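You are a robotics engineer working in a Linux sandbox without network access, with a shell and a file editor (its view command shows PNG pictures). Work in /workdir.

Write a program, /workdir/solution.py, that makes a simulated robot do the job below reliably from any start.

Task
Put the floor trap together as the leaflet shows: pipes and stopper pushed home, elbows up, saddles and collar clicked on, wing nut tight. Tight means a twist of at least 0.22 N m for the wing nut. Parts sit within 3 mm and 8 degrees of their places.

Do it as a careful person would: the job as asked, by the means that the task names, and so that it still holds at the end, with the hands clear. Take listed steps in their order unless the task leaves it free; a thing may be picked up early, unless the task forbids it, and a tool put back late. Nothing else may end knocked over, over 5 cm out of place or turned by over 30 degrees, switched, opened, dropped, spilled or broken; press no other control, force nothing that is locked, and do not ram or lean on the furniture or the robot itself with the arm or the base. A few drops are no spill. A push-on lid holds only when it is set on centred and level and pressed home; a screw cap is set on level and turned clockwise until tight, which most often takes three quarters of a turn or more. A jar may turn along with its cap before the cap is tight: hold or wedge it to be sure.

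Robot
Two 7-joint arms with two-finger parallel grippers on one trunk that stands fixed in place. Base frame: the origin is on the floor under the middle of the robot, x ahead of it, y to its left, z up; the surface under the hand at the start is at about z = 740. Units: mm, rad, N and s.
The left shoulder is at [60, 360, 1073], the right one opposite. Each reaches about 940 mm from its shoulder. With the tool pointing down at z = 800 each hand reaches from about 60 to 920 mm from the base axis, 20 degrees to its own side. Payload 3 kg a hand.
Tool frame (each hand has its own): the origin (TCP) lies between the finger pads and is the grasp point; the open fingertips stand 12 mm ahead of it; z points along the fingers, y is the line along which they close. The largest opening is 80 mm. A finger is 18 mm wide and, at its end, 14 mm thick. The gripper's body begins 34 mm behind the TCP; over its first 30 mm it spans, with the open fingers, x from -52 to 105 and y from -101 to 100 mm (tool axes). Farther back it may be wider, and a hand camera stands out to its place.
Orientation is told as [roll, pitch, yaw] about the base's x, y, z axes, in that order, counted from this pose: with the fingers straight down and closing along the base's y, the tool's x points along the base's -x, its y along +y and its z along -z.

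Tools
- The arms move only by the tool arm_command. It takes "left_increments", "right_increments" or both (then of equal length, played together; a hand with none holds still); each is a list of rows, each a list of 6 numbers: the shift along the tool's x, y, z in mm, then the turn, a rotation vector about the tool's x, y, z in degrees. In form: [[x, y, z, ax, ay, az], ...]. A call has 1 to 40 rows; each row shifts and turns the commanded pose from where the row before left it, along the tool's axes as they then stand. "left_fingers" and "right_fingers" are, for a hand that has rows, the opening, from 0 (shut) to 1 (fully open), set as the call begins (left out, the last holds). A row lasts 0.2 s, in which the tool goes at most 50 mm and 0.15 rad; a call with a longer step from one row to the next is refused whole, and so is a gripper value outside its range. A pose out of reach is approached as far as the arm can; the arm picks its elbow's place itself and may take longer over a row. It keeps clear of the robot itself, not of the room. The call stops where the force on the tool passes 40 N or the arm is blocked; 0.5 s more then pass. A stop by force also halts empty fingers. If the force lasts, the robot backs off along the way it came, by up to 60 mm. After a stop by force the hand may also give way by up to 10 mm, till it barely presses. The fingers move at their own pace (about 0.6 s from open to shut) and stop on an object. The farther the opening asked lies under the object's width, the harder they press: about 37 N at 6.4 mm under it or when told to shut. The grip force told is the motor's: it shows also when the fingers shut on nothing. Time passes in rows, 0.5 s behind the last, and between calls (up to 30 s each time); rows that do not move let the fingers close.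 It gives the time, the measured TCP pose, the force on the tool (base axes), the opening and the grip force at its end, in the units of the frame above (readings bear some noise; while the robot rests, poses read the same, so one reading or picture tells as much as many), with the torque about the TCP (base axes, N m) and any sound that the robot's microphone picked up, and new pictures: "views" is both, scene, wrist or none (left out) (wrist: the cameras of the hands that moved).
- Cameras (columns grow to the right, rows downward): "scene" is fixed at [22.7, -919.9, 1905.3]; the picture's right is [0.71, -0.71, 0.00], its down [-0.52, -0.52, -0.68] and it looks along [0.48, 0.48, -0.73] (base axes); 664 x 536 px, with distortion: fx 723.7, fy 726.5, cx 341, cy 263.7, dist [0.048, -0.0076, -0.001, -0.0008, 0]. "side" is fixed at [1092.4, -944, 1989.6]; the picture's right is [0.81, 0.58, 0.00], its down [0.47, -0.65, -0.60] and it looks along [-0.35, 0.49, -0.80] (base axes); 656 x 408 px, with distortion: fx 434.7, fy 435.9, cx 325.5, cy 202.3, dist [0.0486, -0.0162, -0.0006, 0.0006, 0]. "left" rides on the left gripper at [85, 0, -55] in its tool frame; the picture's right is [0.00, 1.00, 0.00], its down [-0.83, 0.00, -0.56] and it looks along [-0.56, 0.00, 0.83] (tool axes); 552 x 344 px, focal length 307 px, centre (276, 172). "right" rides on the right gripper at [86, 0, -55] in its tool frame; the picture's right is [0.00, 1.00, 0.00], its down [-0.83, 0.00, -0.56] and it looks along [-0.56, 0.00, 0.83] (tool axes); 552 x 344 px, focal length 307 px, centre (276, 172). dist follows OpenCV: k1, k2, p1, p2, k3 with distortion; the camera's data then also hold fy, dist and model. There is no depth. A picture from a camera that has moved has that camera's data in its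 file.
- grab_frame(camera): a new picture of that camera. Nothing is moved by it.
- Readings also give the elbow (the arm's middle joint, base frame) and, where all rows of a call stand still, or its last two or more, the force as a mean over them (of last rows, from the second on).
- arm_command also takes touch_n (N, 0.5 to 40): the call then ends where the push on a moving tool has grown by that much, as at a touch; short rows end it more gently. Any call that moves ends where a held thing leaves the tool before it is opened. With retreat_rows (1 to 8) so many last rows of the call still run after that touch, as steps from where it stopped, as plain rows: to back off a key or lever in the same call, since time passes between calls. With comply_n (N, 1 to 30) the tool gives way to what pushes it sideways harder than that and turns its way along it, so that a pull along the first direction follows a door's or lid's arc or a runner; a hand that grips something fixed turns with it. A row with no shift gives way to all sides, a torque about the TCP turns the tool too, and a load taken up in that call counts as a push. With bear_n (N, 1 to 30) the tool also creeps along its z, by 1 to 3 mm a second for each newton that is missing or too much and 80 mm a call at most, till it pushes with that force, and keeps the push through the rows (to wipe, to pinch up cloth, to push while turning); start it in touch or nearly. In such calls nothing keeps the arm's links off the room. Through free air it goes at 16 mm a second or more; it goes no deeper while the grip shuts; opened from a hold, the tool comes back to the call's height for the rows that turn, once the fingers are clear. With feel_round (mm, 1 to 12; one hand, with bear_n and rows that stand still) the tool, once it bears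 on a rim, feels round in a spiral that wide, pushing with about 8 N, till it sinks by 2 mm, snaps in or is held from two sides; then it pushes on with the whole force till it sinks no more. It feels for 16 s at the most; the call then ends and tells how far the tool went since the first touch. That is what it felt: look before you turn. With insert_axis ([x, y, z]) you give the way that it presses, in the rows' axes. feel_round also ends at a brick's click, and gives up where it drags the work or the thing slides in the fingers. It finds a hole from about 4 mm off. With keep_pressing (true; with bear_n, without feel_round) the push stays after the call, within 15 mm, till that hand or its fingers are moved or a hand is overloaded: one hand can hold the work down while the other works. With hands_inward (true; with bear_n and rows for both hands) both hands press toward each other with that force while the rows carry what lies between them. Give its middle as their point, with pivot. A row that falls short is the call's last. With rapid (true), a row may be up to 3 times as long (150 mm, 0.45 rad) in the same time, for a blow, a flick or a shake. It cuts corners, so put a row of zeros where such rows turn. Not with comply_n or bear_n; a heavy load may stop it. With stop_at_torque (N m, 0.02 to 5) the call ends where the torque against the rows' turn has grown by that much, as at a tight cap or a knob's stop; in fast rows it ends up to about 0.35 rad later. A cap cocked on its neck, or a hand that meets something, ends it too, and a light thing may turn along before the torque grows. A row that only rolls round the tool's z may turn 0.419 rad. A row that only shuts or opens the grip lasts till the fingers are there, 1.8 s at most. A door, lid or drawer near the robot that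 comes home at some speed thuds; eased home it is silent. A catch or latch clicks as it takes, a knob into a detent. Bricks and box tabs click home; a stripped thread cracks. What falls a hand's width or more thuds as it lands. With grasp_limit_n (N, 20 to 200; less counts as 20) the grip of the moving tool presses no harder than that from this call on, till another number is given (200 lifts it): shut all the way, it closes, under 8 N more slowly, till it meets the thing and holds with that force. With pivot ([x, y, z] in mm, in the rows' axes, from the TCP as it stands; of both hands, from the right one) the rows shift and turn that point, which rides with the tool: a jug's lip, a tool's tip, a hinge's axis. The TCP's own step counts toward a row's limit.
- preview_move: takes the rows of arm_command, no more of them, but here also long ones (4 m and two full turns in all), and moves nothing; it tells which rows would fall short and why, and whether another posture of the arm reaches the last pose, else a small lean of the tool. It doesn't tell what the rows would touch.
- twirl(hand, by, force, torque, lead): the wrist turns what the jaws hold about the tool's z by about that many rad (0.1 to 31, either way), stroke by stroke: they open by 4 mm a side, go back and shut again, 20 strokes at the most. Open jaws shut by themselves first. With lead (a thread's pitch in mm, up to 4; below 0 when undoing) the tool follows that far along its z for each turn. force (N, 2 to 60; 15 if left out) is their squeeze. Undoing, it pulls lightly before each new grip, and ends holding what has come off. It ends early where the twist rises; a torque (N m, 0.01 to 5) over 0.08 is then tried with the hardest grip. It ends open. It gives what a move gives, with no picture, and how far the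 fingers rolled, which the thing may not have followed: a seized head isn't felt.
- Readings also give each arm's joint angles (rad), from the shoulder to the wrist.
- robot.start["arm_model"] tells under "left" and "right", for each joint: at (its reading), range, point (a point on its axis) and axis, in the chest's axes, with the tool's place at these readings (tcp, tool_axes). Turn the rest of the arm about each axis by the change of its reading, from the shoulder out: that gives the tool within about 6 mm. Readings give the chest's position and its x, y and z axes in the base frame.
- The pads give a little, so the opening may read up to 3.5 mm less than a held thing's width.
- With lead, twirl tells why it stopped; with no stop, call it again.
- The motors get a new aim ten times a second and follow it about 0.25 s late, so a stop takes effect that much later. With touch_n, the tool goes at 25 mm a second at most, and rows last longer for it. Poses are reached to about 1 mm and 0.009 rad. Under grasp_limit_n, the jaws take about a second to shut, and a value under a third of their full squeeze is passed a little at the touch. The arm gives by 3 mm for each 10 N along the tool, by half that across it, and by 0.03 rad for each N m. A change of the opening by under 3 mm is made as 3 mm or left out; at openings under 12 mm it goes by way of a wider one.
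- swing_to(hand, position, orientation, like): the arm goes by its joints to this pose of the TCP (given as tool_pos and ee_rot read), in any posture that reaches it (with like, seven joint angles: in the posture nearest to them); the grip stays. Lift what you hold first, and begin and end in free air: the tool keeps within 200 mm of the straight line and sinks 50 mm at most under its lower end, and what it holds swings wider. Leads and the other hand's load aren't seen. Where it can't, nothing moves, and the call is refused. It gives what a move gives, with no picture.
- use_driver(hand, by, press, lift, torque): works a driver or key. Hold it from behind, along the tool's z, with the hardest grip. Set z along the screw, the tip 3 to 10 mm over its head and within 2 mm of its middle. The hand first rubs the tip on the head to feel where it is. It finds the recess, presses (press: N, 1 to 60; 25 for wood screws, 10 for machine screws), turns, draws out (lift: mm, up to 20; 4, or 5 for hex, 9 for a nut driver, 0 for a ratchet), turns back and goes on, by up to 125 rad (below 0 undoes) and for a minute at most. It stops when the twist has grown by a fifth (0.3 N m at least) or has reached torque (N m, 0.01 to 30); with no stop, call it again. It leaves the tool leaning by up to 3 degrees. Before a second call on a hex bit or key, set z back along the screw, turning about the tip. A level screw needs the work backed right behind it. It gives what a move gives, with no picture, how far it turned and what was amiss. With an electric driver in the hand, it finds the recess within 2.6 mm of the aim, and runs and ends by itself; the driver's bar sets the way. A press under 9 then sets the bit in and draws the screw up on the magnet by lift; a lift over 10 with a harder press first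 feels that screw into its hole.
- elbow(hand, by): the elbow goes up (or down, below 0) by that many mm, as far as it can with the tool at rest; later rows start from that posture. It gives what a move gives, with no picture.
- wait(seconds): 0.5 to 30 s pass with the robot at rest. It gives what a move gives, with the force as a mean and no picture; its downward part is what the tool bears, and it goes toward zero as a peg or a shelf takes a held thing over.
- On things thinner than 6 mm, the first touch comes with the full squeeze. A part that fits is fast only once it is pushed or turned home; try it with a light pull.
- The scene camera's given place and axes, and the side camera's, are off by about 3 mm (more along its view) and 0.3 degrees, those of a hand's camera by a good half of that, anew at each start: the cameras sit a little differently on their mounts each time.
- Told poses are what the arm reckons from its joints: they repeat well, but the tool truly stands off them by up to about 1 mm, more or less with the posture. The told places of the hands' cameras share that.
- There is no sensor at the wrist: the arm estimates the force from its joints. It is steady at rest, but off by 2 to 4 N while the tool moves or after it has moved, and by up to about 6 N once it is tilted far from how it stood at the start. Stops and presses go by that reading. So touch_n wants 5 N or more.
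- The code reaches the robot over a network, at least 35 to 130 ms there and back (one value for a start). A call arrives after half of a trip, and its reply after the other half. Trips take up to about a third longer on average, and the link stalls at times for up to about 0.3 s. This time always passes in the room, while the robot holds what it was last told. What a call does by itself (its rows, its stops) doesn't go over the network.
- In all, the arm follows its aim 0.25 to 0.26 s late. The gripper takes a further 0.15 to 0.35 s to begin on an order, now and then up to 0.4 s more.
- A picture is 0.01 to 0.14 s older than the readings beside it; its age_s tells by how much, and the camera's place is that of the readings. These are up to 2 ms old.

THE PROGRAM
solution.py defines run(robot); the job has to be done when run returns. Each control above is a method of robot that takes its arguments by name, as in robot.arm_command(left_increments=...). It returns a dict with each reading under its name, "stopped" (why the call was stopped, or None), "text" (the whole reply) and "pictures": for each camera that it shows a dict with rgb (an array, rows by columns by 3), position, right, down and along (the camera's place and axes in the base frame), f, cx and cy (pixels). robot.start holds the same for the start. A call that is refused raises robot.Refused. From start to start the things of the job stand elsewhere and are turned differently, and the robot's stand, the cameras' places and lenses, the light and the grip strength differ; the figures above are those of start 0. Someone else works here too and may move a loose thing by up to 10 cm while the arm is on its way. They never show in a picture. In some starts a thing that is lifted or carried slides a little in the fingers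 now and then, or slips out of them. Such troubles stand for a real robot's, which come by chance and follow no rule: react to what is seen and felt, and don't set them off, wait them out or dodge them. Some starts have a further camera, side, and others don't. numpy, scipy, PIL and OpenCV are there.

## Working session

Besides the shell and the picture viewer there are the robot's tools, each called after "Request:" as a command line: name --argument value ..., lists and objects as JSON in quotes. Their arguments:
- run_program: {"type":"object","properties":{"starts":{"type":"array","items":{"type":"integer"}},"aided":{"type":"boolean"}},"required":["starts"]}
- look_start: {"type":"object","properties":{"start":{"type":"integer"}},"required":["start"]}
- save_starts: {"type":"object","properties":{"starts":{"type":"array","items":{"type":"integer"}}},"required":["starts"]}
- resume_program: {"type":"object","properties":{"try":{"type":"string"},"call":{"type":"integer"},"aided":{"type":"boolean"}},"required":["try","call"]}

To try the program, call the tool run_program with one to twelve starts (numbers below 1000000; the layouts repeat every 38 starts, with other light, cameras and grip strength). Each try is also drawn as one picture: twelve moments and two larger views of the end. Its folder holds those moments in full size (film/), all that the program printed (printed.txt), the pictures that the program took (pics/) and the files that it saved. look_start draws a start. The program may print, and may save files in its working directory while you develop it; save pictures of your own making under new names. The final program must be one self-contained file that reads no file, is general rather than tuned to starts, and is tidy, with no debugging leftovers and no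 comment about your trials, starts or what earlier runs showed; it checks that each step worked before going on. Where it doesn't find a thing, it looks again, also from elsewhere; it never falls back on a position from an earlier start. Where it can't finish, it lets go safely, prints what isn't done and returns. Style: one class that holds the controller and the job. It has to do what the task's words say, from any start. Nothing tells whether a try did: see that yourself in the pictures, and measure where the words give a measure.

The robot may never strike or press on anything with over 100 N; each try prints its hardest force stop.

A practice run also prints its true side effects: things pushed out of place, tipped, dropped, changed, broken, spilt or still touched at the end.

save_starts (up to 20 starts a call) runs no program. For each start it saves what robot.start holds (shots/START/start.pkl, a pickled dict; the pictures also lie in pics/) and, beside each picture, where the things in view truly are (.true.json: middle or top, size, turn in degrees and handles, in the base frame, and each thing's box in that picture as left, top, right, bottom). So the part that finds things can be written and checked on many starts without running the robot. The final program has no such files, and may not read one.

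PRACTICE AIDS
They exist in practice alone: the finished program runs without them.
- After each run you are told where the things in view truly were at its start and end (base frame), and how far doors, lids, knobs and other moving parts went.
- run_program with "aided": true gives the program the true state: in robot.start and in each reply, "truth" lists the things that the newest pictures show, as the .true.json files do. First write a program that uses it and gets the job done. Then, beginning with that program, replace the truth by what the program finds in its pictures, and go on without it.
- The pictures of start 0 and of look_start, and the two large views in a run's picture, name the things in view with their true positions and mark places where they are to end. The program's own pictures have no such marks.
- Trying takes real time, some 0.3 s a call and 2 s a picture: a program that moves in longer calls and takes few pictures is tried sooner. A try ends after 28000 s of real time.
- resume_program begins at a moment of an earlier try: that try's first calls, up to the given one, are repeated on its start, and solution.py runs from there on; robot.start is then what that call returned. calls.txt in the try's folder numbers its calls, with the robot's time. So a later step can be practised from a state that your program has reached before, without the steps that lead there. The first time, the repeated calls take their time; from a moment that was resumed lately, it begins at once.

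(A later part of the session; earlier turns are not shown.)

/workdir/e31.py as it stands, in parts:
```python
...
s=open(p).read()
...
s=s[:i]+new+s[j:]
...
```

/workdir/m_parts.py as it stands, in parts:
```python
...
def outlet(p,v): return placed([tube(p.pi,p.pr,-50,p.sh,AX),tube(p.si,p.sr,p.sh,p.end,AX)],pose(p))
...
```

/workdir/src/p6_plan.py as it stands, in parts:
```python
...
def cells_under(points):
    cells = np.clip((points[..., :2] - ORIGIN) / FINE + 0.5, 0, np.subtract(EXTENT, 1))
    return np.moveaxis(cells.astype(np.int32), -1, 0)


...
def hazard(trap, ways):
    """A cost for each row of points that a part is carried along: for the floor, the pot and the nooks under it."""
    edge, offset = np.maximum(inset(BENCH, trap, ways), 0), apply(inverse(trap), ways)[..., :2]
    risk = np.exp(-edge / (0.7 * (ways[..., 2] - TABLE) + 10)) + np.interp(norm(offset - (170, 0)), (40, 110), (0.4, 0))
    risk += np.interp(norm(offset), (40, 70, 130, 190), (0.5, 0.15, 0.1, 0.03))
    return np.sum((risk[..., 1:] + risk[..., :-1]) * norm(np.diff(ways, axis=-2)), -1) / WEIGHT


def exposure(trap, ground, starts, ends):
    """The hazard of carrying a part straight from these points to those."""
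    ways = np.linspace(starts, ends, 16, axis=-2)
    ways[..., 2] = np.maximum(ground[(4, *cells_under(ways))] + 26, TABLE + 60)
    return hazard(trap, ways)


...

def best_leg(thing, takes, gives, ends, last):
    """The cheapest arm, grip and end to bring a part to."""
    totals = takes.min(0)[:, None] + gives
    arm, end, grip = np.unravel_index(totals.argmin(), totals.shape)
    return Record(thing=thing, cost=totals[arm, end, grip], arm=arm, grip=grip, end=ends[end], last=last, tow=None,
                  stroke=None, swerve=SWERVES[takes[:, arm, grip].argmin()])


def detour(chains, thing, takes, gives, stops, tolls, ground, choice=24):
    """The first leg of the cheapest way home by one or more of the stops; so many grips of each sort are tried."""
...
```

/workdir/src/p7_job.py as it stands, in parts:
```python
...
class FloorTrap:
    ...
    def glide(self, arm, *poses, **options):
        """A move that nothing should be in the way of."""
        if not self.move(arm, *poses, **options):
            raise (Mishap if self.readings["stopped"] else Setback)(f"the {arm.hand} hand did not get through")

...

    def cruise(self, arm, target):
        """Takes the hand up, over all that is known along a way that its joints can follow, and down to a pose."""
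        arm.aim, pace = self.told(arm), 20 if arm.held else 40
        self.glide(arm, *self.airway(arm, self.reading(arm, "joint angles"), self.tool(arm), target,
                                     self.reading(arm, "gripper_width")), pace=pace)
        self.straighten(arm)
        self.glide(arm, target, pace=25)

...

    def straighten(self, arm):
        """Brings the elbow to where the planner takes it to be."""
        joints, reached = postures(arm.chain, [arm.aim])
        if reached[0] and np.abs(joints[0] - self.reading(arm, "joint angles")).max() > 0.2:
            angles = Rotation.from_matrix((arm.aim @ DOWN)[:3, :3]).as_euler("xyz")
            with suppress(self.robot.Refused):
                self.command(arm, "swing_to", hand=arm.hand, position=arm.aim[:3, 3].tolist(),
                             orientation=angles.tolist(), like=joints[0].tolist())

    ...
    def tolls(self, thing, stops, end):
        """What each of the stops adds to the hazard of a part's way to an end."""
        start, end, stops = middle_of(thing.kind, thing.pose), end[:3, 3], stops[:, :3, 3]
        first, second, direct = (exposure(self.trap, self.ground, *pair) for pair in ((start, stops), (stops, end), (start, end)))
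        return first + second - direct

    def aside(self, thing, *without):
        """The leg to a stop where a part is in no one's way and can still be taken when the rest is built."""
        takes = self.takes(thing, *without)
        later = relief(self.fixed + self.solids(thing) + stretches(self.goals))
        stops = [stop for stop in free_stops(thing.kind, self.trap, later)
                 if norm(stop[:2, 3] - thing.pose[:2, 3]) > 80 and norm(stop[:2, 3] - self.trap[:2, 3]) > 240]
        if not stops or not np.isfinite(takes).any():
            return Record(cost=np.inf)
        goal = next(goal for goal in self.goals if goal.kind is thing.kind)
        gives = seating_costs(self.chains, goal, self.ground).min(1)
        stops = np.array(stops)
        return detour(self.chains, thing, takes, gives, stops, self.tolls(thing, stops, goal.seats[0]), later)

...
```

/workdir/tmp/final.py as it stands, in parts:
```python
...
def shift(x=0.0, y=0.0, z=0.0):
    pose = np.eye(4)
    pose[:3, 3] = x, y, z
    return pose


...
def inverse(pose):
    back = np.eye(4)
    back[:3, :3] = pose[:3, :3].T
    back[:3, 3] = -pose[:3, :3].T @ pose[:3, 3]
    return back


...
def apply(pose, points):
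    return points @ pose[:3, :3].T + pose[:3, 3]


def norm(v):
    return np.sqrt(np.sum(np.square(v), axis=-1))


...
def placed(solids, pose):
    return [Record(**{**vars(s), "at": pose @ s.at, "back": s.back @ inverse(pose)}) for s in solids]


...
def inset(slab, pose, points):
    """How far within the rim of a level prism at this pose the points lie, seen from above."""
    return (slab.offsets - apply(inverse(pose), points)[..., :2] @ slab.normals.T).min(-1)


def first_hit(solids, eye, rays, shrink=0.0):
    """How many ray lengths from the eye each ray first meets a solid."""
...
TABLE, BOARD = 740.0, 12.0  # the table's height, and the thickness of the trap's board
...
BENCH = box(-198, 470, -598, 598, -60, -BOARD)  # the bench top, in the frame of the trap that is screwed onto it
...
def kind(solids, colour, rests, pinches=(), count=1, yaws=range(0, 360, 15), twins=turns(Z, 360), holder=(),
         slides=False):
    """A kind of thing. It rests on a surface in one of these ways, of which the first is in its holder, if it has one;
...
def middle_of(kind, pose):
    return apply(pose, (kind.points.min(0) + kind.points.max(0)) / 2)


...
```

```bash
cd /workdir && sed -n 288,472p src/p7_job.py
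```

```text
        if fallen:
            yield thing.pose
            if views := self.surround(apply(self.trap, 60 * Z)):
                yield from (place.pose for place in self.search_trap(thing.kind, views) if place.score > 0.35)
        for offset in (30, -30):
            self.map_without()
            views = [view for arm in self.arms for view in self.overview(arm, offset)]
            yield from (place.pose for place in self.search(thing.kind, views, 1, fallen))

    def seek(self, thing):
        """Looks closely wherever a lost part may be, till it is found."""
        kind, found = thing.kind, Record(score=0)
        taken = placed(KINDS["trap"].solids, self.trap) + self.solids()
        for guess in self.leads(thing):
            point = middle_of(kind, guess)
            point[2] = min(point[2], self.map_without()[(0, *cells_under(point))] + 15)
            if views := self.surround(point):
                fits = [refine(kind, guess, views, self.scenery(), True), *self.search(kind, views, 1, True, point)]
                fits = [fit for fit in fits if overlap(kind, fit.pose, taken) < 0.15]
                found = max([found, *fits], key=lambda fit: fit.score)
            if found.score > SURE:
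                break
        thing.sought += 1
        if found.score > FOUND:
            twins = found.pose @ kind.twins
            thing.pose, thing.lost, thing.sought = twins[off_rest(kind, twins).argmin()], False, 0

    def review(self):
        """Looks over the whole bench, and counts each loose part that no longer lies as it did as lost."""
        self.map_without()
        views = [view for arm in self.arms for view in self.overview(arm)]
        for thing in self.loose(self.trap[:3, 3]):
            found = settle(thing.kind, thing.pose, views, self.scenery(thing), 2)
            thing.lost = found.score < SURE - 0.1 or norm(found.moved[:3]) > 4

    # ------------------------------------------------------------ handling

    def take(self, thing, leg):
        """Looks at a part from over its grip, twice on the way down, and takes it, unless that needs a new plan."""
        arm, grips, planned = self.arms[leg.arm], grips_of(thing.kind), thing.pose
        grip, others = grips.tool[leg.grip], self.scenery(thing)
        self.map_without()
        tool, opening = swerved(thing.pose @ grip, grips.opening[leg.grip], leg.swerve)
        self.fingers(arm, opening)
        self.travel(arm, shift(z=HOVER) @ tool)
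        for height in (40, 0):
            view = self.look(arm)
            found = settle(thing.kind, thing.pose, [view], others, 2.5)
            if height and (turned := refine(thing.kind, thing.pose, [view], others)).score > found.score + 0.1:
                found = turned
            if found.score < FOUND:
                thing.lost = True
                raise Setback(f"the {thing.name} is not where it was")
            thing.pose = least_turned(found.pose @ thing.kind.twins, planned)
            change = difference(planned @ grip, thing.pose @ grip)
            if norm(change[:3]) > 8 or norm(change[3:]) > 10:
                return False
            self.descend(arm, shift(z=height) @ swerved(thing.pose @ grip, grips.opening[leg.grip], leg.swerve)[0])
        self.fingers(arm, 0)
        width = self.reading(arm, "gripper_width")
        if not -4.5 < width - grips.width[leg.grip] < 2.5:
            self.fingers(arm, opening)
            raise Setback(f"the fingers missed the {thing.name}")
        arm.held, arm.grip, arm.width, arm.opening = thing, grip, width, grips.opening[leg.grip]
        self.map_without(thing)
        return True

    def withdraw(self, arm, goal):
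        """Lifts the held part, out of its seat if it is partly in. Tells whether it came or withstood the pull."""
        start, depth = self.aimed(arm), inserted(goal, arm.held)
        if depth and not self.move(arm, shift(*-depth * goal.way) @ start, pace=2, touch_n=20):
            self.move(arm, start)
            self.snapped = remaining(goal, arm.held.pose)[0] < 1.6
            return False
        self.lift(arm, 25)
        return True

    def see_held(self, arm, view):
        """Finds out how the part has slid in the fingers and, if enough of it shows, how it has turned."""
        solids, tool = arm.held.kind.solids, self.tool(arm)
        pose = tool @ inverse(arm.grip)
        free = np.repeat([True, visible_edges(view, placed(solids, pose), []).weights.sum() > 70], 3)
        near, far = (fit(solids, pose, tool @ shift(z=PAD), free * leeway, [view])
                     for leeway in ([1.5, 0.6, 1.5, 0.5, 0, 1], [6, 0.6, 6, 1.5, 9, 4]))
        margin = 1.03 if abs(far.moved[4]) > 2 else 1.25
        found = far if far.quality * far.seen > margin * near.quality * near.seen + 4 else near
        if found.quality > 0.3:
            arm.grip = inverse(found.pose) @ tool

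    def see_seat(self, arm, view, seat):
        """The shift of the trap around a seat, as this view shows it."""
        solids = placed(KINDS["trap"].solids, self.trap) + self.solids(*(thing for thing in self.things if thing.loose))
        near = [solid for solid in solids if distance([solid], seat[None, :3, 3])[0] < 90]
        held = placed(arm.held.kind.solids, self.tool(arm) @ inverse(arm.grip))
        found = fit(near, np.eye(4), seat, [0.8, 0.8, 0.5, 0, 0, 0], [view], held + solids)
        return found.pose if found.quality > 0.3 and found.seen > 60 else np.eye(4)

    def set_down(self, arm, pose):
        """Lowers the held part till it touches and lets go; if it may come to rest otherwise, it counts as lost."""
        thing = arm.held
        self.travel(arm, shift(z=40) @ pose @ arm.grip)
        self.see_held(arm, self.look(arm))
        end = pose @ arm.grip
        if self.move(arm, shift(z=40) @ end, shift(z=8) @ end, pace=5, touch_n=12):
            self.move(arm, shift(z=-3) @ end, pace=1, touch_n=5)
        thing.lost = self.ahead(arm, -Z, end) > 4 or off_rest(thing.kind, pose) > 5
        self.release(arm, arm.opening)
        thing.pose = pose
        self.lift(arm, 60)

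    def haul(self, arm, leg):
        """Sets the held collar over a part that no hand gets at, and draws the part nearer."""
        self.travel(arm, shift(z=60) @ leg.end @ arm.grip)
        self.see_held(arm, self.look(arm))
        self.descend(arm, leg.end @ arm.grip)
        self.move(arm, shift(*leg.tow.haul) @ self.aimed(arm), pace=4, touch_n=12)
        leg.tow.load.pose = shift(*leg.tow.haul) @ leg.tow.load.pose
        self.lift(arm, 70)
        self.map_without(arm.held)
        leg.tow.load.lost = True

    def shove(self, arm, leg):
        """Pushes or drags a part that no hand gets at out into the open."""
        self.map_without()
        self.fingers(arm, 0)
        self.travel(arm, shift(z=60) @ leg.start)
        leg.thing.lost = True
        self.descend(arm, leg.start)
        if leg.drags and not self.move(arm, shift(z=-10) @ leg.start, pace=1, touch_n=5):
            self.move(arm, shift(z=-5) @ self.aimed(arm))
        self.move(arm, shift(*leg.stroke) @ self.aimed(arm), pace=4, touch_n=15)
        leg.thing.pose = leg.end
        self.move(arm, shift(*5 * (Z if leg.drags else -unit(leg.stroke))) @ self.aimed(arm))
        self.lift(arm, 80)

    def line_up(self, arm, goal, seat):
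        """Brings a part before its seat, and returns the seat as it shows from there."""
        back, seen = shift(*-goal.way * (goal.depth + 8)), seat
        self.travel(arm, shift(z=60) @ back @ seat @ arm.grip)
        for _ in range(2):
            view = self.look(arm)
            self.see_held(arm, view)
            seen = self.see_seat(arm, view, seen) @ seat
            self.descend(arm, back @ seen @ arm.grip)
        return seen

    def ahead(self, arm, way, end):
        """How far the fingers still have to go, along a way, to a pose."""
        return (end[:3, 3] - self.tool(arm)[:3, 3]) @ way

    def enter(self, arm, goal, end):
        """Slides a part nearly home, feeling round where it meets the rim; backs off if it doesn't go in."""
        self.move(arm, shift(*-goal.way * 2.5 * bool(goal.force)) @ end, pace=2, touch_n=10)
        if self.ahead(arm, goal.way, end) > 4.5 and not self.snapped:
            self.command(arm, "arm_command", **{f"{arm.hand}_increments": [[0.0] * 6] * 3}, bear_n=8, feel_round=4,
                         insert_axis=(goal.way @ self.told(arm)[:3, :3]).tolist())
            arm.aim = self.told(arm)
        ahead = self.ahead(arm, goal.way, end)
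        if self.snapped or ahead < min(goal.depth / 2, 7):
            return True
        self.move(arm, shift(*-goal.way * (goal.depth + 8 - ahead)) @ self.tool(arm), pace=4)
        return False

    def push(self, arm, way, end, most):
        """Pushes harder and harder till something snaps, the force is reached or the fingers slide past the end."""
        idle = min(self.reading(arm, "wrist_force") @ way, 2)
        for _ in range(30 if most else 0):
            if self.snapped or idle - self.reading(arm, "wrist_force") @ way >= most or self.ahead(arm, way, end) < -4:
                break
            if not self.move(arm, shift(*1.2 * way) @ self.aimed(arm)):
                break

    def twist(self, arm):
        """The torque about the vertical after a short rest."""
        self.command(arm, "wait", seconds=0.5)
        return self.reading(arm, "wrist_torque")[2]

    def screw(self, arm):
        """Turns the nut down, in half turns with a new grip for each; tells whether it got tight."""
        thing, grip, arm.opening = arm.held, arm.grip, 58
        lowest = self.trap[2, 3] + 168.5
        height = max(lowest, self.tool(arm)[2, 3] + 0.5)
        sense, idle = np.sign(arm.chain.axes[6] @ arm.chain.tool[:3, 2]), [self.twist(arm)]

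        def roll(degrees, rise=0.0, **options):
```

```bash
cd /workdir && cat t9.py && cat t55.py && cat src/dev_log.py && diff <(cat tmp/src_050/p6_plan.py) src/p6_plan.py | head -150
```

```text
from lab import *
from truth import truth
st=pickle.load(open('shots/0/start.pkl','rb'))
class Mock(FloorTrap):
    def take_stock(self):
        T=truth(self.s);self.trap=true_trap(T);self.fixed=placed(KINDS['trap'].solids,self.trap);self.line=''
        self.things=[Record(name=NAMES[t['name']],kind=KINDS[NAMES[t['name']]],pose=true_poses(t)[0],judged=None,sought=0,shunned=0,stops=0,goal=None,lost=False,loose=t['name']!='leaflet') for t in T]
        if not any(t.name=='leaflet' for t in self.things): self.things.append(Record(name='leaflet',kind=KINDS['leaflet'],pose=shift(*(self.trap[:2,3]+[240,30]),740)@KINDS['leaflet'].rests[0],lost=False,loose=False,sought=0))
        for t in self.things:self.fixed+=placed(t.kind.holder,t.pose@inverse(t.kind.rests[0]))
        for g in self.goals:g.seats,g.way=self.trap@g.seats,self.trap[:3,:3]@g.way
        self.goals=[g for i,g in enumerate(self.goals) if sum(t.kind is g.kind for t in self.things)>sum(h.kind is g.kind for h in self.goals[:i])]
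        self.line='%2d (%d,%d) n%d'%(self.s,*self.trap[:2,3],len(self.things));self.legs=0
    def take(self,thing,leg):
        g=grips_of(thing.kind).tool[leg.grip];self.legs+=1
        self.line+=' %s%s:%s%.0f(%d>%d)%s'%('' if thing.kind is self.goals[0].kind else '*',thing.name[:3],'rl'[leg.arm],leg.cost,leaning(thing.pose@g),leaning(leg.end@g),'s%d,%d,%.1f'%tuple(leg.swerve) if leg.swerve.any() else '');arm=self.arms[leg.arm];arm.held=thing;arm.grip=g;self.map_without(thing);return True
    def fly(self,arm,end):
        a=shift(z=25)@arm.held.pose@arm.grip;w=self.airway(arm,postures(arm.chain,[a])[0][0],a,end@arm.grip,30);r=self.risks;self.H=getattr(self,'H',[])+[(arm.held.name,r[0],r.min(),norm(np.diff(w[:,:3,3],axis=0)).sum())];self.line+='h%.1f'%r.min()
    def set_down(self,arm,pose):self.fly(arm,shift(z=40)@pose);arm.held.pose=pose;arm.held=None
    def fit_in(self,arm,goal,seat):self.fly(arm,shift(z=60)@shift(*-goal.way*(goal.depth+8))@seat);t=arm.held;t.pose=shift(z=-goal.drop)@seat;t.loose=False;arm.held=None
    def secure(self,arm,goal):return True
    def withdraw(self,arm,goal):return True
    def haul(self,arm,leg):leg.tow.load.pose=shift(*0.92*leg.tow.haul)@leg.tow.load.pose;self.line+='HAUL%s'%leg.tow.haul.round()
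    def shove(self,arm,leg):leg.thing.pose=leg.end;self.line+=' %s%s%.0f/%d%s'%('DRAG' if leg.drags else 'SHOVE','rl'[leg.arm],leg.cost,leaning(leg.start),leg.stroke.round().astype(int))
    def park(self,arm):pass
    def recover(self):raise SystemError
if __name__=='__main__':
  import io,contextlib
  for s in [int(a) for a in sys.argv[1:]] or range(38):
    m=Mock(Record(start=st));m.s=s;t0=time.time();o=io.StringIO()
    with contextlib.redirect_stdout(o):
        try:m.assemble()
        except SystemError:pass
    print(m.line,'HAZ %.1f %.1f %.1f %d'%(sum(h[1] for h in m.H),sum(h[2] for h in m.H),sum(h[2] for h in m.H if h[0]=='saddle'),sum(h[3] for h in m.H)),'legs',m.legs,'t%.0f'%(time.time()-t0),'' if 'put together' in o.getvalue() else '!!! '+o.getvalue().strip(),flush=True)
import re,sys
import numpy as np
for f in sys.argv[1:]:
    L=[l for l in open(f) if ' legs ' in l];c=[float(x) for l in L for x in re.findall(r':[rl](\d+)\(',l)]
    print(f,len(L),'legs',len(c),'mean cost %.2f'%np.mean(c),'>25:',sum(x>25 for x in c),'>15:',sum(x>15 for x in c),'fail',[l[:2] for l in L if '!!!' in l],'haul',sum('HAUL' in l for l in L),'shove',sum('SHOVE' in l for l in L),'t',sum(int(re.search(r' t(\d+)',l[l.index(' legs '):])[1]) for l in L))
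    print('   hazard plain, lanes, saddles, length',np.mean([[float(x) for x in l.split('HAZ')[1].split()[:4]] for l in L],0).round(1))


# ================= DEV =================
import pickle,time,os,io,traceback
_log=open('log.txt','w');_print=print
def print(*a,**k):_print(*a,file=_log,flush=True)
np.set_printoptions(precision=1,suppress=True,linewidth=200)
class _P(pickle.Pickler):
    def persistent_id(self,o):
        return next((n for n,k in KINDS.items() if k is o),None) if isinstance(o,Record) else None
class _U(pickle.Unpickler):
    def persistent_load(self,n):return KINDS[n]
class _Robot:
    def __init__(s,r):s.r=r;s.start=r.start;s.Refused=r.Refused;s.n=0;s.pics=0;s.tag=''
    def __getattr__(s,name):
        def call(**k):
            try:out=getattr(s.r,name)(**k)
            except s.r.Refused as e:
                print('   #%d %s REFUSED %s'%(s.n,name,str(e)[:200]));raise
            finally:s.n+=1
            if name=="grab_frame":
                s.pics+=1
                if "heard" in out["text"]:print("   #%d grab %s"%(s.n,out["text"][:300]))
                if s.pics==1:print("   grab keys",list(out))
                return out
            x=' | '.join(l for l in out['text'].split('\n') if 'out of reach' in l or not l.startswith(('clock','left','right_','right j','chest','pictures','stops so','stopped','hardest press')))
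            h=k.get('hand') or ('left' if 'left_increments' in k else 'right' if 'right_increments' in k else s.h);s.h=h
            if 'out of reach' in x:print('    joints',out[h+'_joint angles'],out[h+'_ee_rot'],out[h+'_elbow'])
            if out['stopped'] or x or s.tag:
                print('   #%d %s %s %s F%s T%.2f w%.1f %s %s'%(s.n,s.tag or name,h[0],np.array(out[h+'_tool_pos']),np.array(out[h+'_wrist_force']).round().astype(int),out[h+'_wrist_torque'][2],out[h+'_gripper_width'],(out['stopped'] or '').replace('stopped in ','').replace('the force on the tool ','F ').replace(' hand)',')').replace('; the commanded pose is now the measured one','')[:110],x[:200]))
            return out
        return call
def _draw(v,models,name,others=()):
    im=cv2.resize(np.clip(v.rgb-12,0,255).astype(np.uint8)[...,::-1],None,fx=1.5,fy=1.5,interpolation=cv2.INTER_CUBIC)
    for m,col in zip(models,((0,255,0),(255,0,255),(0,255,255))):
        for p in visible_edges(v,m,others).pixels: cv2.circle(im,tuple(((p+.5)*24-8).astype(int)),10,col,-1,cv2.LINE_AA,4)
    cv2.imwrite(name+'.jpg',im[::-1,::-1],[cv2.IMWRITE_JPEG_QUALITY,85])
_fit=fit;_fits=[]
def fit(*a,**k):
    r=_fit(*a,**k);_fits.append(r);del _fits[:-4];return r
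class Dev(FloorTrap):
    def say(s,*a):print('#%d t%.0f'%(s.robot.n,s.readings['clock']),*a,flush=True)
    def look(s,arm):
        s.view=super().look(arm);return s.view
    def take_stock(s):
        if RESUME:
            d=_U(open('/workdir/runs/%s/state_%d.pkl'%RESUME,'rb')).load();r=s.readings;vars(s).update(d);s.readings={**s.readings,**r};s.chains=[a.chain for a in s.arms];s.robot.n=RESUME[1];G=leaflet_steps()[-len(s.goals):]
            for g in G:g.seats,g.way=s.trap@g.seats,s.trap[:3,:3]@g.way
            s.goals=G;s.popped=bool(POP)
            for g in leaflet_steps()[:-len(G)]:
                g.seats,g.way=s.trap@g.seats,s.trap[:3,:3]@g.way;min((t for t in s.things if t.kind is g.kind and not t.loose),key=lambda t:norm(t.pose[:3,3]-g.seats[0,:3,3])).goal=g
            for t in s.things:t.goal=getattr(t,'goal',None)
            for a in s.arms:a.opening=getattr(a,"opening",80.0)
            for t in s.things:t.sought=0;t.stops=getattr(t,"stops",0);t.shunned=getattr(t,"shunned",0)
            return
        super().take_stock()
        s.say('trap',s.trap[:3,3],'%.2f'%heading(s.trap[:3,0]),'cpu %.0f'%time.process_time())
        for a in s.arms:print('  ',a.hand,'mount',difference(CAMERA,a.camera).round(2).tolist(),'bias',a.bias[:3,3]+(a.bias[:3,:3]-np.eye(3))@s.trap[:3,3])
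        print('  ',' '.join('%s%s'%(t.name[:3],'LOST' if t.lost else middle_of(t.kind,t.pose).round().astype(int)) for t in s.things))
    def search(s,kind,views,count=1,fallen=False,near=None):
        R=super().search(kind,views,count,fallen,near);n=next(n for n,k in KINDS.items() if k is kind)
        if len(views)<14 or min([r.score for r in R]+[len(R)==count])<0.55:
            s.say('search',n,len(views),' '.join('%.2f%s%s'%(r.score,middle_of(kind,r.pose).round().astype(int),r.pose[2,:3].round(1)) for r in R))
            _P(open('views_%d.pkl'%s.robot.n,'wb')).dump(([Record(**{**vars(v),'rgb':(v.rgb-12).round().clip(0,255).astype(np.uint8),'slopes':None,'likeness':{}}) for v in views],s.things,s.trap))
        return R
    def search_trap(s,kind,views):
        R=super().search_trap(kind,views);n=next(n for n,k in KINDS.items() if k is kind)
        s.say('search ON TRAP',n,len(views),' '.join('%.2f%s%s'%(r.score,middle_of(kind,r.pose).round().astype(int),r.pose[2,:3].round(1)) for r in R))
        _P(open('views_%d.pkl'%s.robot.n,'wb')).dump(([Record(**{**vars(v),'rgb':(v.rgb-12).round().clip(0,255).astype(np.uint8),'slopes':None,'likeness':{}}) for v in views],s.things,s.trap))
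        return R
    def descend(s,arm,pose):
        j,r=postures(arm.chain,[inverse(arm.bias)@pose])
        if j[0,3]<0.8:print('    descend plan',j[0].round(3).tolist(),r,'now',s.reading(arm,'joint angles').tolist(),'wrist dist %.1f'%norm(apply(inverse(arm.bias)@pose,-207*Z)-arm.chain.points[0]))
        return super().descend(arm,pose)
    def recover(s):
        if STOP=='recover':raise SystemError
        super().recover()
    def shove(s,arm,leg):
        s.say('SHOVE',leg.drags,leg.thing.name,arm.hand,'cost %.1f lean %.0f'%(leg.cost,leaning(leg.start)),leg.start[:3,3],leg.stroke);s.tagged('shove',super().shove,arm,leg)
    def mend(s):
        s.say('MEND');super().mend()
    def review(s):
        super().review();s.say('review lost:',[t.name for t in s.things if t.lost])
    def seek(s,t):
        super().seek(t);s.say('seek',t.name,'LOST' if t.lost else '%s tilt %.0f'%(middle_of(t.kind,t.pose).round(),off_rest(t.kind,t.pose)))
    def advance(s,goal):
        _P(open('state_%d.pkl'%s.robot.n,'wb')).dump({k:({a:b for a,b in v.items() if a!='pictures'} if k=='readings' else v) for k,v in vars(s).items() if k not in('robot','view','ground')})
        if STOP and goal.name==STOP:raise SystemError
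        return super().advance(goal)
    def take(s,thing,leg):
        G=grips_of(thing.kind);g=G.tool[leg.grip];p=thing.pose;s.n0=s.robot.n
        s.say('TAKE',thing.name,'rl'[leg.arm],middle_of(thing.kind,p).round(),'cost %.1f w%.0f lean %.0f>%.0f sw %s'%(leg.cost,G.width[leg.grip],leaning(p@g),leaning(leg.end@g),leg.swerve),'home' if leg.last else leg.end[:3,3].round())
        try:return super().take(thing,leg)
        finally:
            print('   seen',difference(shift(*p[:3,3]),thing.pose@inverse(p)@shift(*p[:3,3]))[[0,1,5]],'q%.2f'%_fits[-1].quality,'w',s.reading(s.arms[leg.arm],'gripper_width'))
            if hasattr(s,'view'):_draw(s.view,[placed(thing.kind.solids,thing.pose)],'d%04d_take_%s'%(s.robot.n,thing.name))
    def see_held(s,arm,view):
        g=arm.grip;super().see_held(arm,view);t=s.tool(arm)
        print('   held',difference(inverse(g)@g,inverse(arm.grip@shift(z=PAD))@g@shift(z=PAD)),'q',' '.join('%.2f/%d'%(f.quality,f.seen) for f in _fits[-2:]))
        _draw(view,[placed(arm.held.kind.solids,t@inverse(arm.grip))],'d%04d_held_%s'%(s.robot.n,arm.held.name))
    def see_seat(s,arm,view,seat):
        r=super().see_seat(arm,view,seat);print('   seat',r[:3,3],'q%.2f/%d'%(_fits[-1].quality,_fits[-1].seen))
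        held=placed(arm.held.kind.solids,s.tool(arm)@inverse(arm.grip));rest=placed(placed(KINDS['trap'].solids,s.trap)+s.solids(*(t for t in s.things if t.loose)),r)
        _draw(view,[held,rest],'d%04d_held_%s'%(s.robot.n,arm.held.name),held+rest);return r
    def tagged(s,tag,f,*a):
        old,s.robot.tag=s.robot.tag,tag
        try:return f(*a)
        finally:s.robot.tag=old
    def enter(s,arm,goal,end):
        r=s.tagged('enter',super().enter,arm,goal,end);print('   ahead %.1f'%s.ahead(arm,goal.way,end),r);return r
    def push(s,arm,way,end,most):
        n=s.robot.n;super().push(arm,way,end,most);print('   push',s.snapped,'calls',s.robot.n-n,'F',s.reading(arm,'wrist_force'),'ahead %.1f'%s.ahead(arm,way,end))
    def screw(s,*a):
        r=s.tagged('screw',super().screw,*a);print('   tight',r);return r
    def press(s,thing,goal):
        p=pressing(s.chains,goal,thing.pose,s.map_without());s.say('PRESS',thing.name,'rl'[p.arm],'cost %.1f lean %.0f'%(p.cost,leaning(p.tool)));return super().press(thing,goal)
    def shortfall(s,arm,thing,goal):
        home=thing.pose.copy()
        try:r=super().shortfall(arm,thing,goal);print('   short %.1f'%r);return r
        finally:
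            f=_fits[-1];print('   verify',f.moved,'q%.2f/%d'%(f.quality,f.seen));_draw(s.view,[placed(thing.kind.solids,home),placed(thing.kind.solids,f.pose)],'d%04d_done_%s'%(s.robot.n,thing.name))
    def line_up(s,arm,goal,seat):
        todo=[d for d in DROP if d[0]==goal.name]
        if todo and todo[0][1]=='skip':
            DROP.remove(todo[0]);todo=[]
        if todo and todo[0][1]=='seat':
            DROP.remove(todo[0]);_,_,d,h=todo[0];s.say('DROP',todo[0]);s.travel(arm,shift(*d,h)@shift(*-goal.way*(goal.depth+8))@seat@arm.grip)
            th=arm.held;th.pose=s.tool(arm)@inverse(arm.grip);arm.held=None;th.lost=True;s.fingers(arm,arm.opening+10 if arm.opening<70 else 80);raise Setback('dev drop')
        if todo:
            DROP.remove(todo[0]);_,lean,roll,h=todo[0];s.say('DROP',todo[0]);t=s.aimed(arm);p=t[:3,3]+h*Z
            to=shift(*p)@turn(t[:3,1],lean)@turn(t[:3,0],roll)@shift(*-t[:3,3])@t
            s.glide(arm,shift(z=h)@t);s.move(arm,to);th=arm.held;th.pose=s.tool(arm)@inverse(arm.grip);arm.held=None;th.lost=True;s.fingers(arm,80);raise Setback('dev drop')
        return super().line_up(arm,goal,seat)
def run(robot):
    d=Dev(_Robot(robot))
    try:d.assemble()
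    except SystemError:pass
    except Exception:print(traceback.format_exc());raise
    d.say('end pics',d.robot.pics,'cpu %.0f'%time.process_time())
87a88
> WEIGHT = float(__import__('os').environ.get('WEIGHT', 50))
207c208,209
<     return max(0, goal.depth + goal.drop + 8 - short) if thing.kind is goal.kind and beside < 12 else 0
---
>     on_the_way = thing.kind is goal.kind and beside < 12 and short > -6
>     return max(0, goal.depth + goal.drop + 8 - short) if on_the_way else 0
213a216,252
> def hazard(trap, ways):
>     """A cost for each row of points that a part is carried along: for the floor, the pot and the nooks under it."""
>     edge, offset = np.maximum(inset(BENCH, trap, ways), 0), apply(inverse(trap), ways)[..., :2]
>     risk = np.exp(-edge / (0.7 * (ways[..., 2] - TABLE) + 10)) + np.interp(norm(offset - (170, 0)), (40, 110), (0.4, 0))
>     risk += np.interp(norm(offset), (40, 70, 130, 190), (0.5, 0.15, 0.1, 0.03))
>     return np.sum((risk[..., 1:] + risk[..., :-1]) * norm(np.diff(ways, axis=-2)), -1) / WEIGHT
> 
> 
> def exposure(trap, ground, starts, ends):
>     """The hazard of carrying a part straight from these points to those."""
>     ways = np.linspace(starts, ends, 16, axis=-2)
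>     ways[..., 2] = np.maximum(ground[(4, *cells_under(ways))] + 26, TABLE + 60)
>     return hazard(trap, ways)
> 
> 
> def airways(chain, joints, start, target, points, ground, lanes):
>     """Ways on which the tool takes these points of its own over all that is known: the one that the joints go by
>     themselves, and those that the arm can follow if the tool keeps to a lane, at no less than this x."""
>     joints = np.linspace(joints, postures(chain, [target])[0][0], 24)
>     plain, (balls, radii) = forward(chain, joints)[0], arm_balls(chain, joints)
>     misses = np.linspace(difference(plain[0], start), difference(plain[-1], target), len(plain))
>     plain = plain @ np.array([nudge(miss) for miss in misses])
>     gone = np.r_[0, np.cumsum(norm(np.diff(plain[:, :2, 3], axis=0)))]
>     for lane in (0, *lanes):
>         bow, tools = np.outer(np.clip(lane - plain[:, 0, 3], 0, np.minimum(gone, gone[-1] - gone)), X), plain.copy()
>         tools[:, :3, 3] += bow
>         spots, middles = np.array([apply(tool, points) for tool in tools]), balls + bow[:, None]
>         room = np.min([headroom(ground, spots, 4).min(1) - 8, spots[..., 2].min(1) - TABLE - 60,
>                        (middles[..., 2] - radii - ground[(-2, *cells_under(middles))]).min(1) - 10], 0)
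>         level = np.linspace(start[2, 3], target[2, 3], len(tools))
>         needed = np.pad(np.maximum(tools[:, 2, 3] - room, level), 1, "edge")
>         tools[:, 2, 3] = np.minimum(np.maximum.accumulate(needed)[2:], np.maximum.accumulate(needed[::-1])[:1:-1])
>         angles, reached = postures(chain, tools)
>         if not lane or reached.all() and angles[1:-1, 3].min() > 0.8 and np.abs(angles - joints).max() < 0.7:
>             yield tools
> 
> 
222c261
< def detour(chains, thing, takes, gives, stops, ground, choice=24):
---
> def detour(chains, thing, takes, gives, stops, tolls, ground, choice=24):
233c272
<     return best_leg(thing, takes, holds + onward + 2 * thing.stops, stops, False)
---
>     return best_leg(thing, takes, holds + onward + np.c_[tolls] + 2 * thing.stops, stops, False)
300a340,383
> def shut_hands(*angles):
>     """The tool at each yaw, lean and roll, and the points on its shut fingers."""
>     tools = np.array([turn(Z, yaw) @ turn(Y, lean) @ turn(X, roll) @ DOWN for yaw, lean, roll in product(*angles)])
>     return tools, np.array([apply(tool, finger_points(0)) for tool in tools])
> 
> 
> def behind(points, track, ground):
>     """Poses of the tool from which the shut fingers push a part along a track, and the cost of each."""
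>     way, middle, low, high = unit(track[-1, 0]), points.mean(0), points[:, 2].min(), points[:, 2].max()
>     tools, tips = shut_hands(heading(way) + np.arange(0, 360, 30), range(-45, 46, 15), [0])
>     front = np.where(tips[..., 2] < tips[..., 2].min(1, keepdims=True) + high - low, tips @ way, -99).max(1)
>     rear = ((points - middle) @ way)[np.abs((points - middle) @ np.cross(way, Z)) < 16].min()
>     tools[:, :3, 3] = middle * (1, 1, 0) + np.outer(rear - front - 5, way)
>     tips += tools[:, None, :3, 3]
>     tools[:, 2, 3] = 0.5 - headroom(ground, tips + (track - track[0])[:, None], 0).min((0, 2))
>     tools[:, 2, 3] = np.maximum(tools[:, 2, 3], low + 1.5 - tips[..., 2].min(1))
>     low_enough = tools[:, 2, 3] + tips[..., 2].min(1) < (low + 2 * high) / 3
>     return tools, np.where(low_enough, (leaning(tools) / 30) ** 2 + np.abs(tools[:, :3, 1] @ way), np.inf)
> 
> 
> def crests(thing):
>     """Points spread over the top of a part, and how steeply it falls away around each."""
>     points = apply(thing.pose, thing.kind.points)
>     xs, ys = (np.arange(low - 4, high + 6, 2.0) for low, high in zip(points.min(0)[:2], points.max(0)))
>     spots, eye = lattice(xs, ys, [TABLE]), points.mean(0) + 1e5 * Z
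>     spots[:, 2] = eye[2] - (eye[2] - TABLE) * np.minimum(first_hit(placed(thing.kind.solids, thing.pose), eye, spots - eye), 1)
>     falls = spots[:, 2] - cv2.erode(spots[:, 2].reshape(len(xs), -1), np.ones((5, 5))).ravel()
>     high = [k for k in np.argsort(falls) if spots[k, 2] > spots[:, 2].max() - 2]
>     spread = np.take(high, np.unique(spots[high, :2] // 10, axis=0, return_index=True)[1])
>     return spots[spread], falls[spread]
> 
> 
> def atop(chains, thing, around):
>     """Poses of the tool at which the shut fingertips all but touch the top of a part, and the cost of each."""
>     spots, falls = crests(thing)
>     tools, tips = shut_hands(range(0, 360, 10), range(-72, 73, 6), (0, 10, -10, 20, -20))
>     tools[:, :3, 3] = 4 * Z - [row[row[:, 2] < row[:, 2].min() + 0.5].mean(0) for row in tips]
>     poses = np.concatenate([shift(*spot) @ tools for spot in spots])
>     costs = 4 + np.repeat(np.minimum(falls, 10), len(tools)) + (leaning(poses) / 45) ** 2 + 4 * np.abs(poses[:, 2, 1])
>     room = np.min([tool_costs(chain, poses, around, np.zeros(len(poses))) for chain in chains], 0)
>     good = cheapest(costs + room, 150)
>     return poses[good], costs[good]
> 
> 
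302c385
<     """The leg on which the shut fingers push a part along the bench to where a hand gets at it."""
---
>     """The leg on which the shut fingers push a part along the bench, or drag it by its top, to where a hand gets at it."""
304d386
<     middle, low, high = points.mean(0), points[:, 2].min(), points[:, 2].max()
306,308c388,389
<     snug = np.minimum(headroom(ground, points, 1), 0) - 2
<     leans = np.array([yaw @ turn(Y, lean) @ DOWN for yaw in turns(Z, 30) for lean in range(-45, 46, 15)])
<     for length, way in product((110, 75, 40), turns(Z, 15)[:, :3, 0]):
---
>     snug, (drags, strains) = np.minimum(headroom(ground, points, 1), 0) - 2, atop(chains, thing, around)
>     for length, way in product((150, 110, 75, 40), turns(Z, 15)[:, :3, 0]):
312,323c393,397
<         tools = turn(Z, heading(way)) @ leans
<         tips = np.array([apply(tool, finger_points(0)) for tool in tools])
<         front = np.where(tips[..., 2] < tips[..., 2].min(1, keepdims=True) + high - low, tips @ way, -99).max(1)
<         rear = ((points - middle) @ way)[np.abs((points - middle) @ np.cross(way, Z)) < 16].min()
<         tools[:, :3, 3] = middle * (1, 1, 0) + np.outer(rear - front - 5, way)
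<         tips = tips + tools[:, None, :3, 3]
<         tools[:, 2, 3] = 0.5 - headroom(ground, tips + (track - track[0])[:, None], 0).min((0, 2))
<         tools[:, 2, 3] = np.maximum(tools[:, 2, 3], low + 1.5 - tips[..., 2].min(1))
<         shut, low_enough = np.zeros(len(tools)), tools[:, 2, 3] + tips[..., 2].min(1) < (low + 2 * high) / 3
<         costs = np.array([tool_costs(chain, tools, around, shut)
<                           + tool_costs(chain, shift(*length * way) @ tools, ground, shut) for chain in chains])
<         costs += np.where(low_enough, (leaning(tools) / 30) ** 2 + np.abs(tools[:, :3, 1] @ way) + length / 40, np.inf)
---
>         pushes, efforts = behind(points, track, ground)
>         tools, extra = np.vstack([pushes, drags]), np.r_[efforts, strains]
>         costs = extra + length / 40 + np.array([
>             np.max([tool_costs(chain, shift(*gone * way) @ tools, ground if gone else around, np.zeros(len(tools)))
>                     for gone in np.linspace(0, length, 4)], 0) for chain in chains])
328,329c402,404
<             best = min(best, Record(thing=thing, cost=cost, arm=arm, end=end, start=tools[k], stroke=length * way),
<                        key=cost_of)
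---
>             leg = Record(thing=thing, cost=cost, arm=arm, end=end, start=tools[k], stroke=length * way,
>                          drags=k >= len(pushes))
>             best = min(best, leg, key=cost_of)
```

```bash
cd /workdir && diff tmp/src_050/p7_job.py src/p7_job.py; ls tmp | head -100; ls runs | tail -8
```

```text
4a5
> LANES = int(__import__('os').environ.get('LANES', 1))
131,147c132,134
<         arm.aim = self.told(arm)
<         start, count = self.tool(arm), 18
<         posture = postures(arm.chain, [target])[0][0]
<         joints = np.linspace(self.reading(arm, "joint angles"), posture, count)
<         tools = forward(arm.chain, joints)[0]
<         misses = np.linspace(difference(tools[0], start), difference(tools[-1], target), count)
<         tools = tools @ np.array([nudge(miss) for miss in misses])
<         points = hand_points(tools, np.full(count, self.reading(arm, "gripper_width")))[0]
<         if arm.held:
<             load = apply(inverse(arm.grip), arm.held.kind.points)
<             points = np.concatenate([points, [apply(tool, load) for tool in tools]], 1)
<         balls, radii = arm_balls(arm.chain, joints)
<         room = np.min([headroom(self.ground, points, 4).min(1) - 8, points[..., 2].min(1) - TABLE - 60,
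<                        (balls[..., 2] - radii - self.ground[(-2, *cells_under(balls))]).min(1) - 10], 0)
<         needed = np.pad(np.maximum(tools[:, 2, 3] - room, np.linspace(start[2, 3], target[2, 3], count)), 1, "edge")
<         tools[:, 2, 3] = np.minimum(np.maximum.accumulate(needed)[2:], np.maximum.accumulate(needed[::-1])[:1:-1])
<         self.glide(arm, *tools)
---
>         arm.aim, pace = self.told(arm), 20 if arm.held else 40
>         self.glide(arm, *self.airway(arm, self.reading(arm, "joint angles"), self.tool(arm), target,
>                                      self.reading(arm, "gripper_width")), pace=pace)
150a138,148
>     def airway(self, arm, joints, start, target, width):
>         """The way for the tool; with a part, the one that keeps it best over the open bench."""
>         points = np.vstack([BODY, finger_points(width)])
>         if not arm.held:
>             return next(airways(arm.chain, joints, start, target, points, self.ground, ()))
>         load, lanes = apply(inverse(arm.grip), arm.held.kind.points), self.trap[0, 3] + np.arange(-120, 90, 30) * LANES
>         ways = np.array([*airways(arm.chain, joints, start, target, np.vstack([points, load]), self.ground, lanes if LANES else ())])
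>         loads = load @ ways[..., :3, :3].swapaxes(-1, -2) + ways[..., None, :3, 3]
>         self.risks = hazard(self.trap, np.dstack([loads[..., :2].mean(2), loads[..., 2].min(2)])) * WEIGHT / 50
>         return ways[np.argmin(self.risks)]
> 
412c410
<         """Pushes a part that no hand gets at out into the open."""
---
>         """Pushes or drags a part that no hand gets at out into the open."""
418c416,418
<         self.move(arm, shift(*leg.stroke) @ leg.start, pace=4, touch_n=12)
---
>         if leg.drags and not self.move(arm, shift(z=-10) @ leg.start, pace=1, touch_n=5):
>             self.move(arm, shift(z=-5) @ self.aimed(arm))
>         self.move(arm, shift(*leg.stroke) @ self.aimed(arm), pace=4, touch_n=15)
420c420
<         self.move(arm, shift(*-5 * unit(leg.stroke)) @ self.aimed(arm))
---
>         self.move(arm, shift(*5 * (Z if leg.drags else -unit(leg.stroke))) @ self.aimed(arm))
578a579,584
>     def tolls(self, thing, stops, end):
>         """What each of the stops adds to the hazard of a part's way to an end."""
>         start, end, stops = middle_of(thing.kind, thing.pose), end[:3, 3], stops[:, :3, 3]
>         first, second, direct = (exposure(self.trap, self.ground, *pair) for pair in ((start, stops), (stops, end), (start, end)))
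>         return first + second - direct
> 
589c595,596
<         return detour(self.chains, thing, takes, gives, np.array(stops), later)
---
>         stops = np.array(stops)
>         return detour(self.chains, thing, takes, gives, stops, self.tolls(thing, stops, goal.seats[0]), later)
599c606,607
<             leg = min(leg, detour(self.chains, thing, takes, costs.min(1), stops, self.ground, choice), key=cost_of)
---
>             tolls = self.tolls(thing, stops, ends[0])
>             leg = min(leg, detour(self.chains, thing, takes, costs.min(1), stops, tolls, self.ground, choice), key=cost_of)
a.png
a.txt
a1.txt
a2.txt
after.txt
all.py
b.png
b.txt
base38.txt
before.txt
c.png
cal.pkl
cams.pkl
col.pkl
d.png
edge38.txt
f_bung.txt
f_nut.txt
final.py
h0.txt
h1.txt
m.txt
m0.txt
m1.txt
m2.txt
n1.txt
n2.txt
n_bung.txt
n_sad.txt
o
o0
o1
o2
parts.pkl
plan38.txt
plan38b.txt
pose_048_start132_375.npy
s.png
s1.txt
s2.txt
sets.pkl
solution_050.py
src_022
src_024
src_027
src_038
src_039
src_044
src_046
src_050
stable.pkl
tones.pkl
trap.pkl
unused.py
050_start147
051_start143
051_start146
052_start143
053_start143
054_start143
055_start143
fake143
```

```bash
cd /workdir && cp -r src tmp/src_e32 && cat > e33.py <<'EOF'
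import re
p6=open('src/p6_plan.py').read(); p7=open('src/p7_job.py').read(); old7=open('tmp/src_050/p7_job.py').read()
def between(s,a,b):
    i=s.index(a); return s[i:s.index(b,i)]
def sub(s,a,b):
    assert s.count(a)==1,(a,s.count(a)); return s.replace(a,b)
p6=sub(p6,"WEIGHT = float(__import__('os').environ.get('WEIGHT', 50))\n","")
p6=sub(p6,between(p6,"def hazard(trap, ways):","def best_leg("),'''def exposure(trap, ground, starts, ends):
    """The cost of carrying a part from these points to those: of passing near the floor, the pot and the outlet."""
    ways = np.linspace(starts, ends, 16, axis=-2)
    ways[..., 2] = np.maximum(ground[(4, *cells_under(ways))] + 26, TABLE + 60)
    edge, offset = np.maximum(inset(BENCH, trap, ways), 0), apply(inverse(trap), ways)[..., :2]
    risk = np.exp(-edge / (0.7 * (ways[..., 2] - TABLE) + 10))
    risk += np.interp(norm(offset), (40, 70, 130, 190), (0.5, 0.15, 0.1, 0.03))
    risk += np.interp(norm(offset - (170, 0)), (40, 110), (0.4, 0))
    return np.sum((risk[..., 1:] + risk[..., :-1]) * norm(np.diff(ways, axis=-2)), -1) / 50


''')
p6=sub(p6,'''    spots[:, 2] = eye[2] - (eye[2] - TABLE) * np.minimum(first_hit(placed(thing.kind.solids, thing.pose), eye, spots - eye), 1)
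''','''    hits = first_hit(placed(thing.kind.solids, thing.pose), eye, spots - eye)
    spots[:, 2] = eye[2] - (eye[2] - TABLE) * np.minimum(hits, 1)
''')
p6=sub(p6,'"""The leg on which the shut fingers push a part along the bench, or drag it by its top, to where a hand gets at it."""',
 '"""The leg on which the shut fingers push a part, or drag it by its top, to where a hand gets at it."""')
p7=sub(p7,"LANES = int(__import__('os').environ.get('LANES', 1))\n","")
cruise=between(old7,"    def cruise(self, arm, target):","    def straighten(")
cruise=sub(cruise,"self.glide(arm, *tools)","self.glide(arm, *tools, pace=20 if arm.held else 40)")
p7=sub(p7,between(p7,"    def cruise(self, arm, target):","    def straighten("),cruise)
p7=sub(p7,between(p7,"    def tolls(self","    def aside("),'''    def tolls(self, thing, stops, end):
        """What each of the stops adds to the cost of carrying a part to an end."""
        start, stops, end = middle_of(thing.kind, thing.pose), stops[:, :3, 3], end[:3, 3]
        by_stops = exposure(self.trap, self.ground, start, stops) + exposure(self.trap, self.ground, stops, end)
        return by_stops - exposure(self.trap, self.ground, start, end)

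''')
p7=sub(p7,'''            tolls = self.tolls(thing, stops, ends[0])
            leg = min(leg, detour(self.chains, thing, takes, costs.min(1), stops, tolls, self.ground, choice), key=cost_of)
''','''            gives, tolls = costs.min(1), self.tolls(thing, stops, ends[0])
            leg = min(leg, detour(self.chains, thing, takes, gives, stops, tolls, self.ground, choice), key=cost_of)
''')
open('src/p6_plan.py','w').write(p6); open('src/p7_job.py','w').write(p7)
t=open('t9.py').read()
t=sub(t,between(t,"        a=shift(z=25)@arm.held.pose","    def set_down"),"        a,b=middle_of(arm.held.kind,arm.held.pose),end[:3,3];r=exposure(self.trap,self.ground,a,b);self.H=getattr(self,'H',[])+[(arm.held.name,r,r,norm(a-b))];self.line+='h%.1f'%r\n")
open('t9.py','w').write(t)
EOF
python3 e33.py && awk 'length>120 {print FILENAME": "FNR}' src/p*.py; cat src/p[1-7]*.py > tmp/final.py && python3 tmp/unused.py; cat lab.py | head -20; export OMP_NUM_THREADS=1; (python3 t9.py $(seq 0 18) > tmp/m0.txt 2>&1 & python3 t9.py $(seq 19 37) > tmp/m1.txt 2>&1; wait); cat tmp/m0.txt tmp/m1.txt > tmp/m.txt; python3 t55.py tmp/m.txt
```

```text
unused def run
unused def __init__
import glob,pickle,time,sys
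for _f in sorted(glob.glob('/workdir/src/p[1-7]*.py')): exec(compile(open(_f).read(),_f,'exec'))
from sheet import sheet
np.set_printoptions(precision=2,suppress=True,linewidth=200)
NAMES={'test bung':'bung','siphon baffle':'baffle','sealing lid':'lid','inlet branch':'branch','pipe saddle':'saddle','blanking stopper':'stopper','outlet pipe':'outlet','riser collar':'collar','wing nut':'nut','leaflet':'leaflet'}
STARTS=[0,1,10,12,17,21,24,28]
def survey(s):
    st,shots,things=pickle.load(open(f'/workdir/runs/014_start{s}/survey.pkl','rb'));V=[]
    for h,tag,tool,q,pic in shots:
        v=make_view(pic,tool,CAMERA,80);v.told=v.pose;v.hand=h;v.tag=tag;v.q=np.array(q);v.tool=tool;V.append(v)
    return st,V,things
def true_poses(t):
    """candidate model poses for a truth record"""
    n=NAMES[t['name']];k=KINDS[n];c=np.array(t['centre']);y=t['yaw']
    def at(yaw,r,off):
        R=turn(Z,yaw)@r;o=c-R[:3,:3]@np.array(off,float);return shift(o[0],o[1],TABLE)@R
    if n=='branch': return [at(y-90,k.rests[0],(-37,0,13.5))]
    if n in('outlet','stopper'): return [at(y-90,k.rests[0],(0,0,0))]
    if n=='baffle': return [at(a,k.rests[0],(0,0,43)) for a in(0,180)]
    if n=='leaflet': return [at(y+90,k.rests[0],(0,0,148))]
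tmp/m.txt 26 legs 575 mean cost 5.04 >25: 0 >15: 50 fail [] haul 0 shove 0 t 553
   hazard plain, lanes, saddles, length [  56.8   56.8    9.9 6794.6]
```

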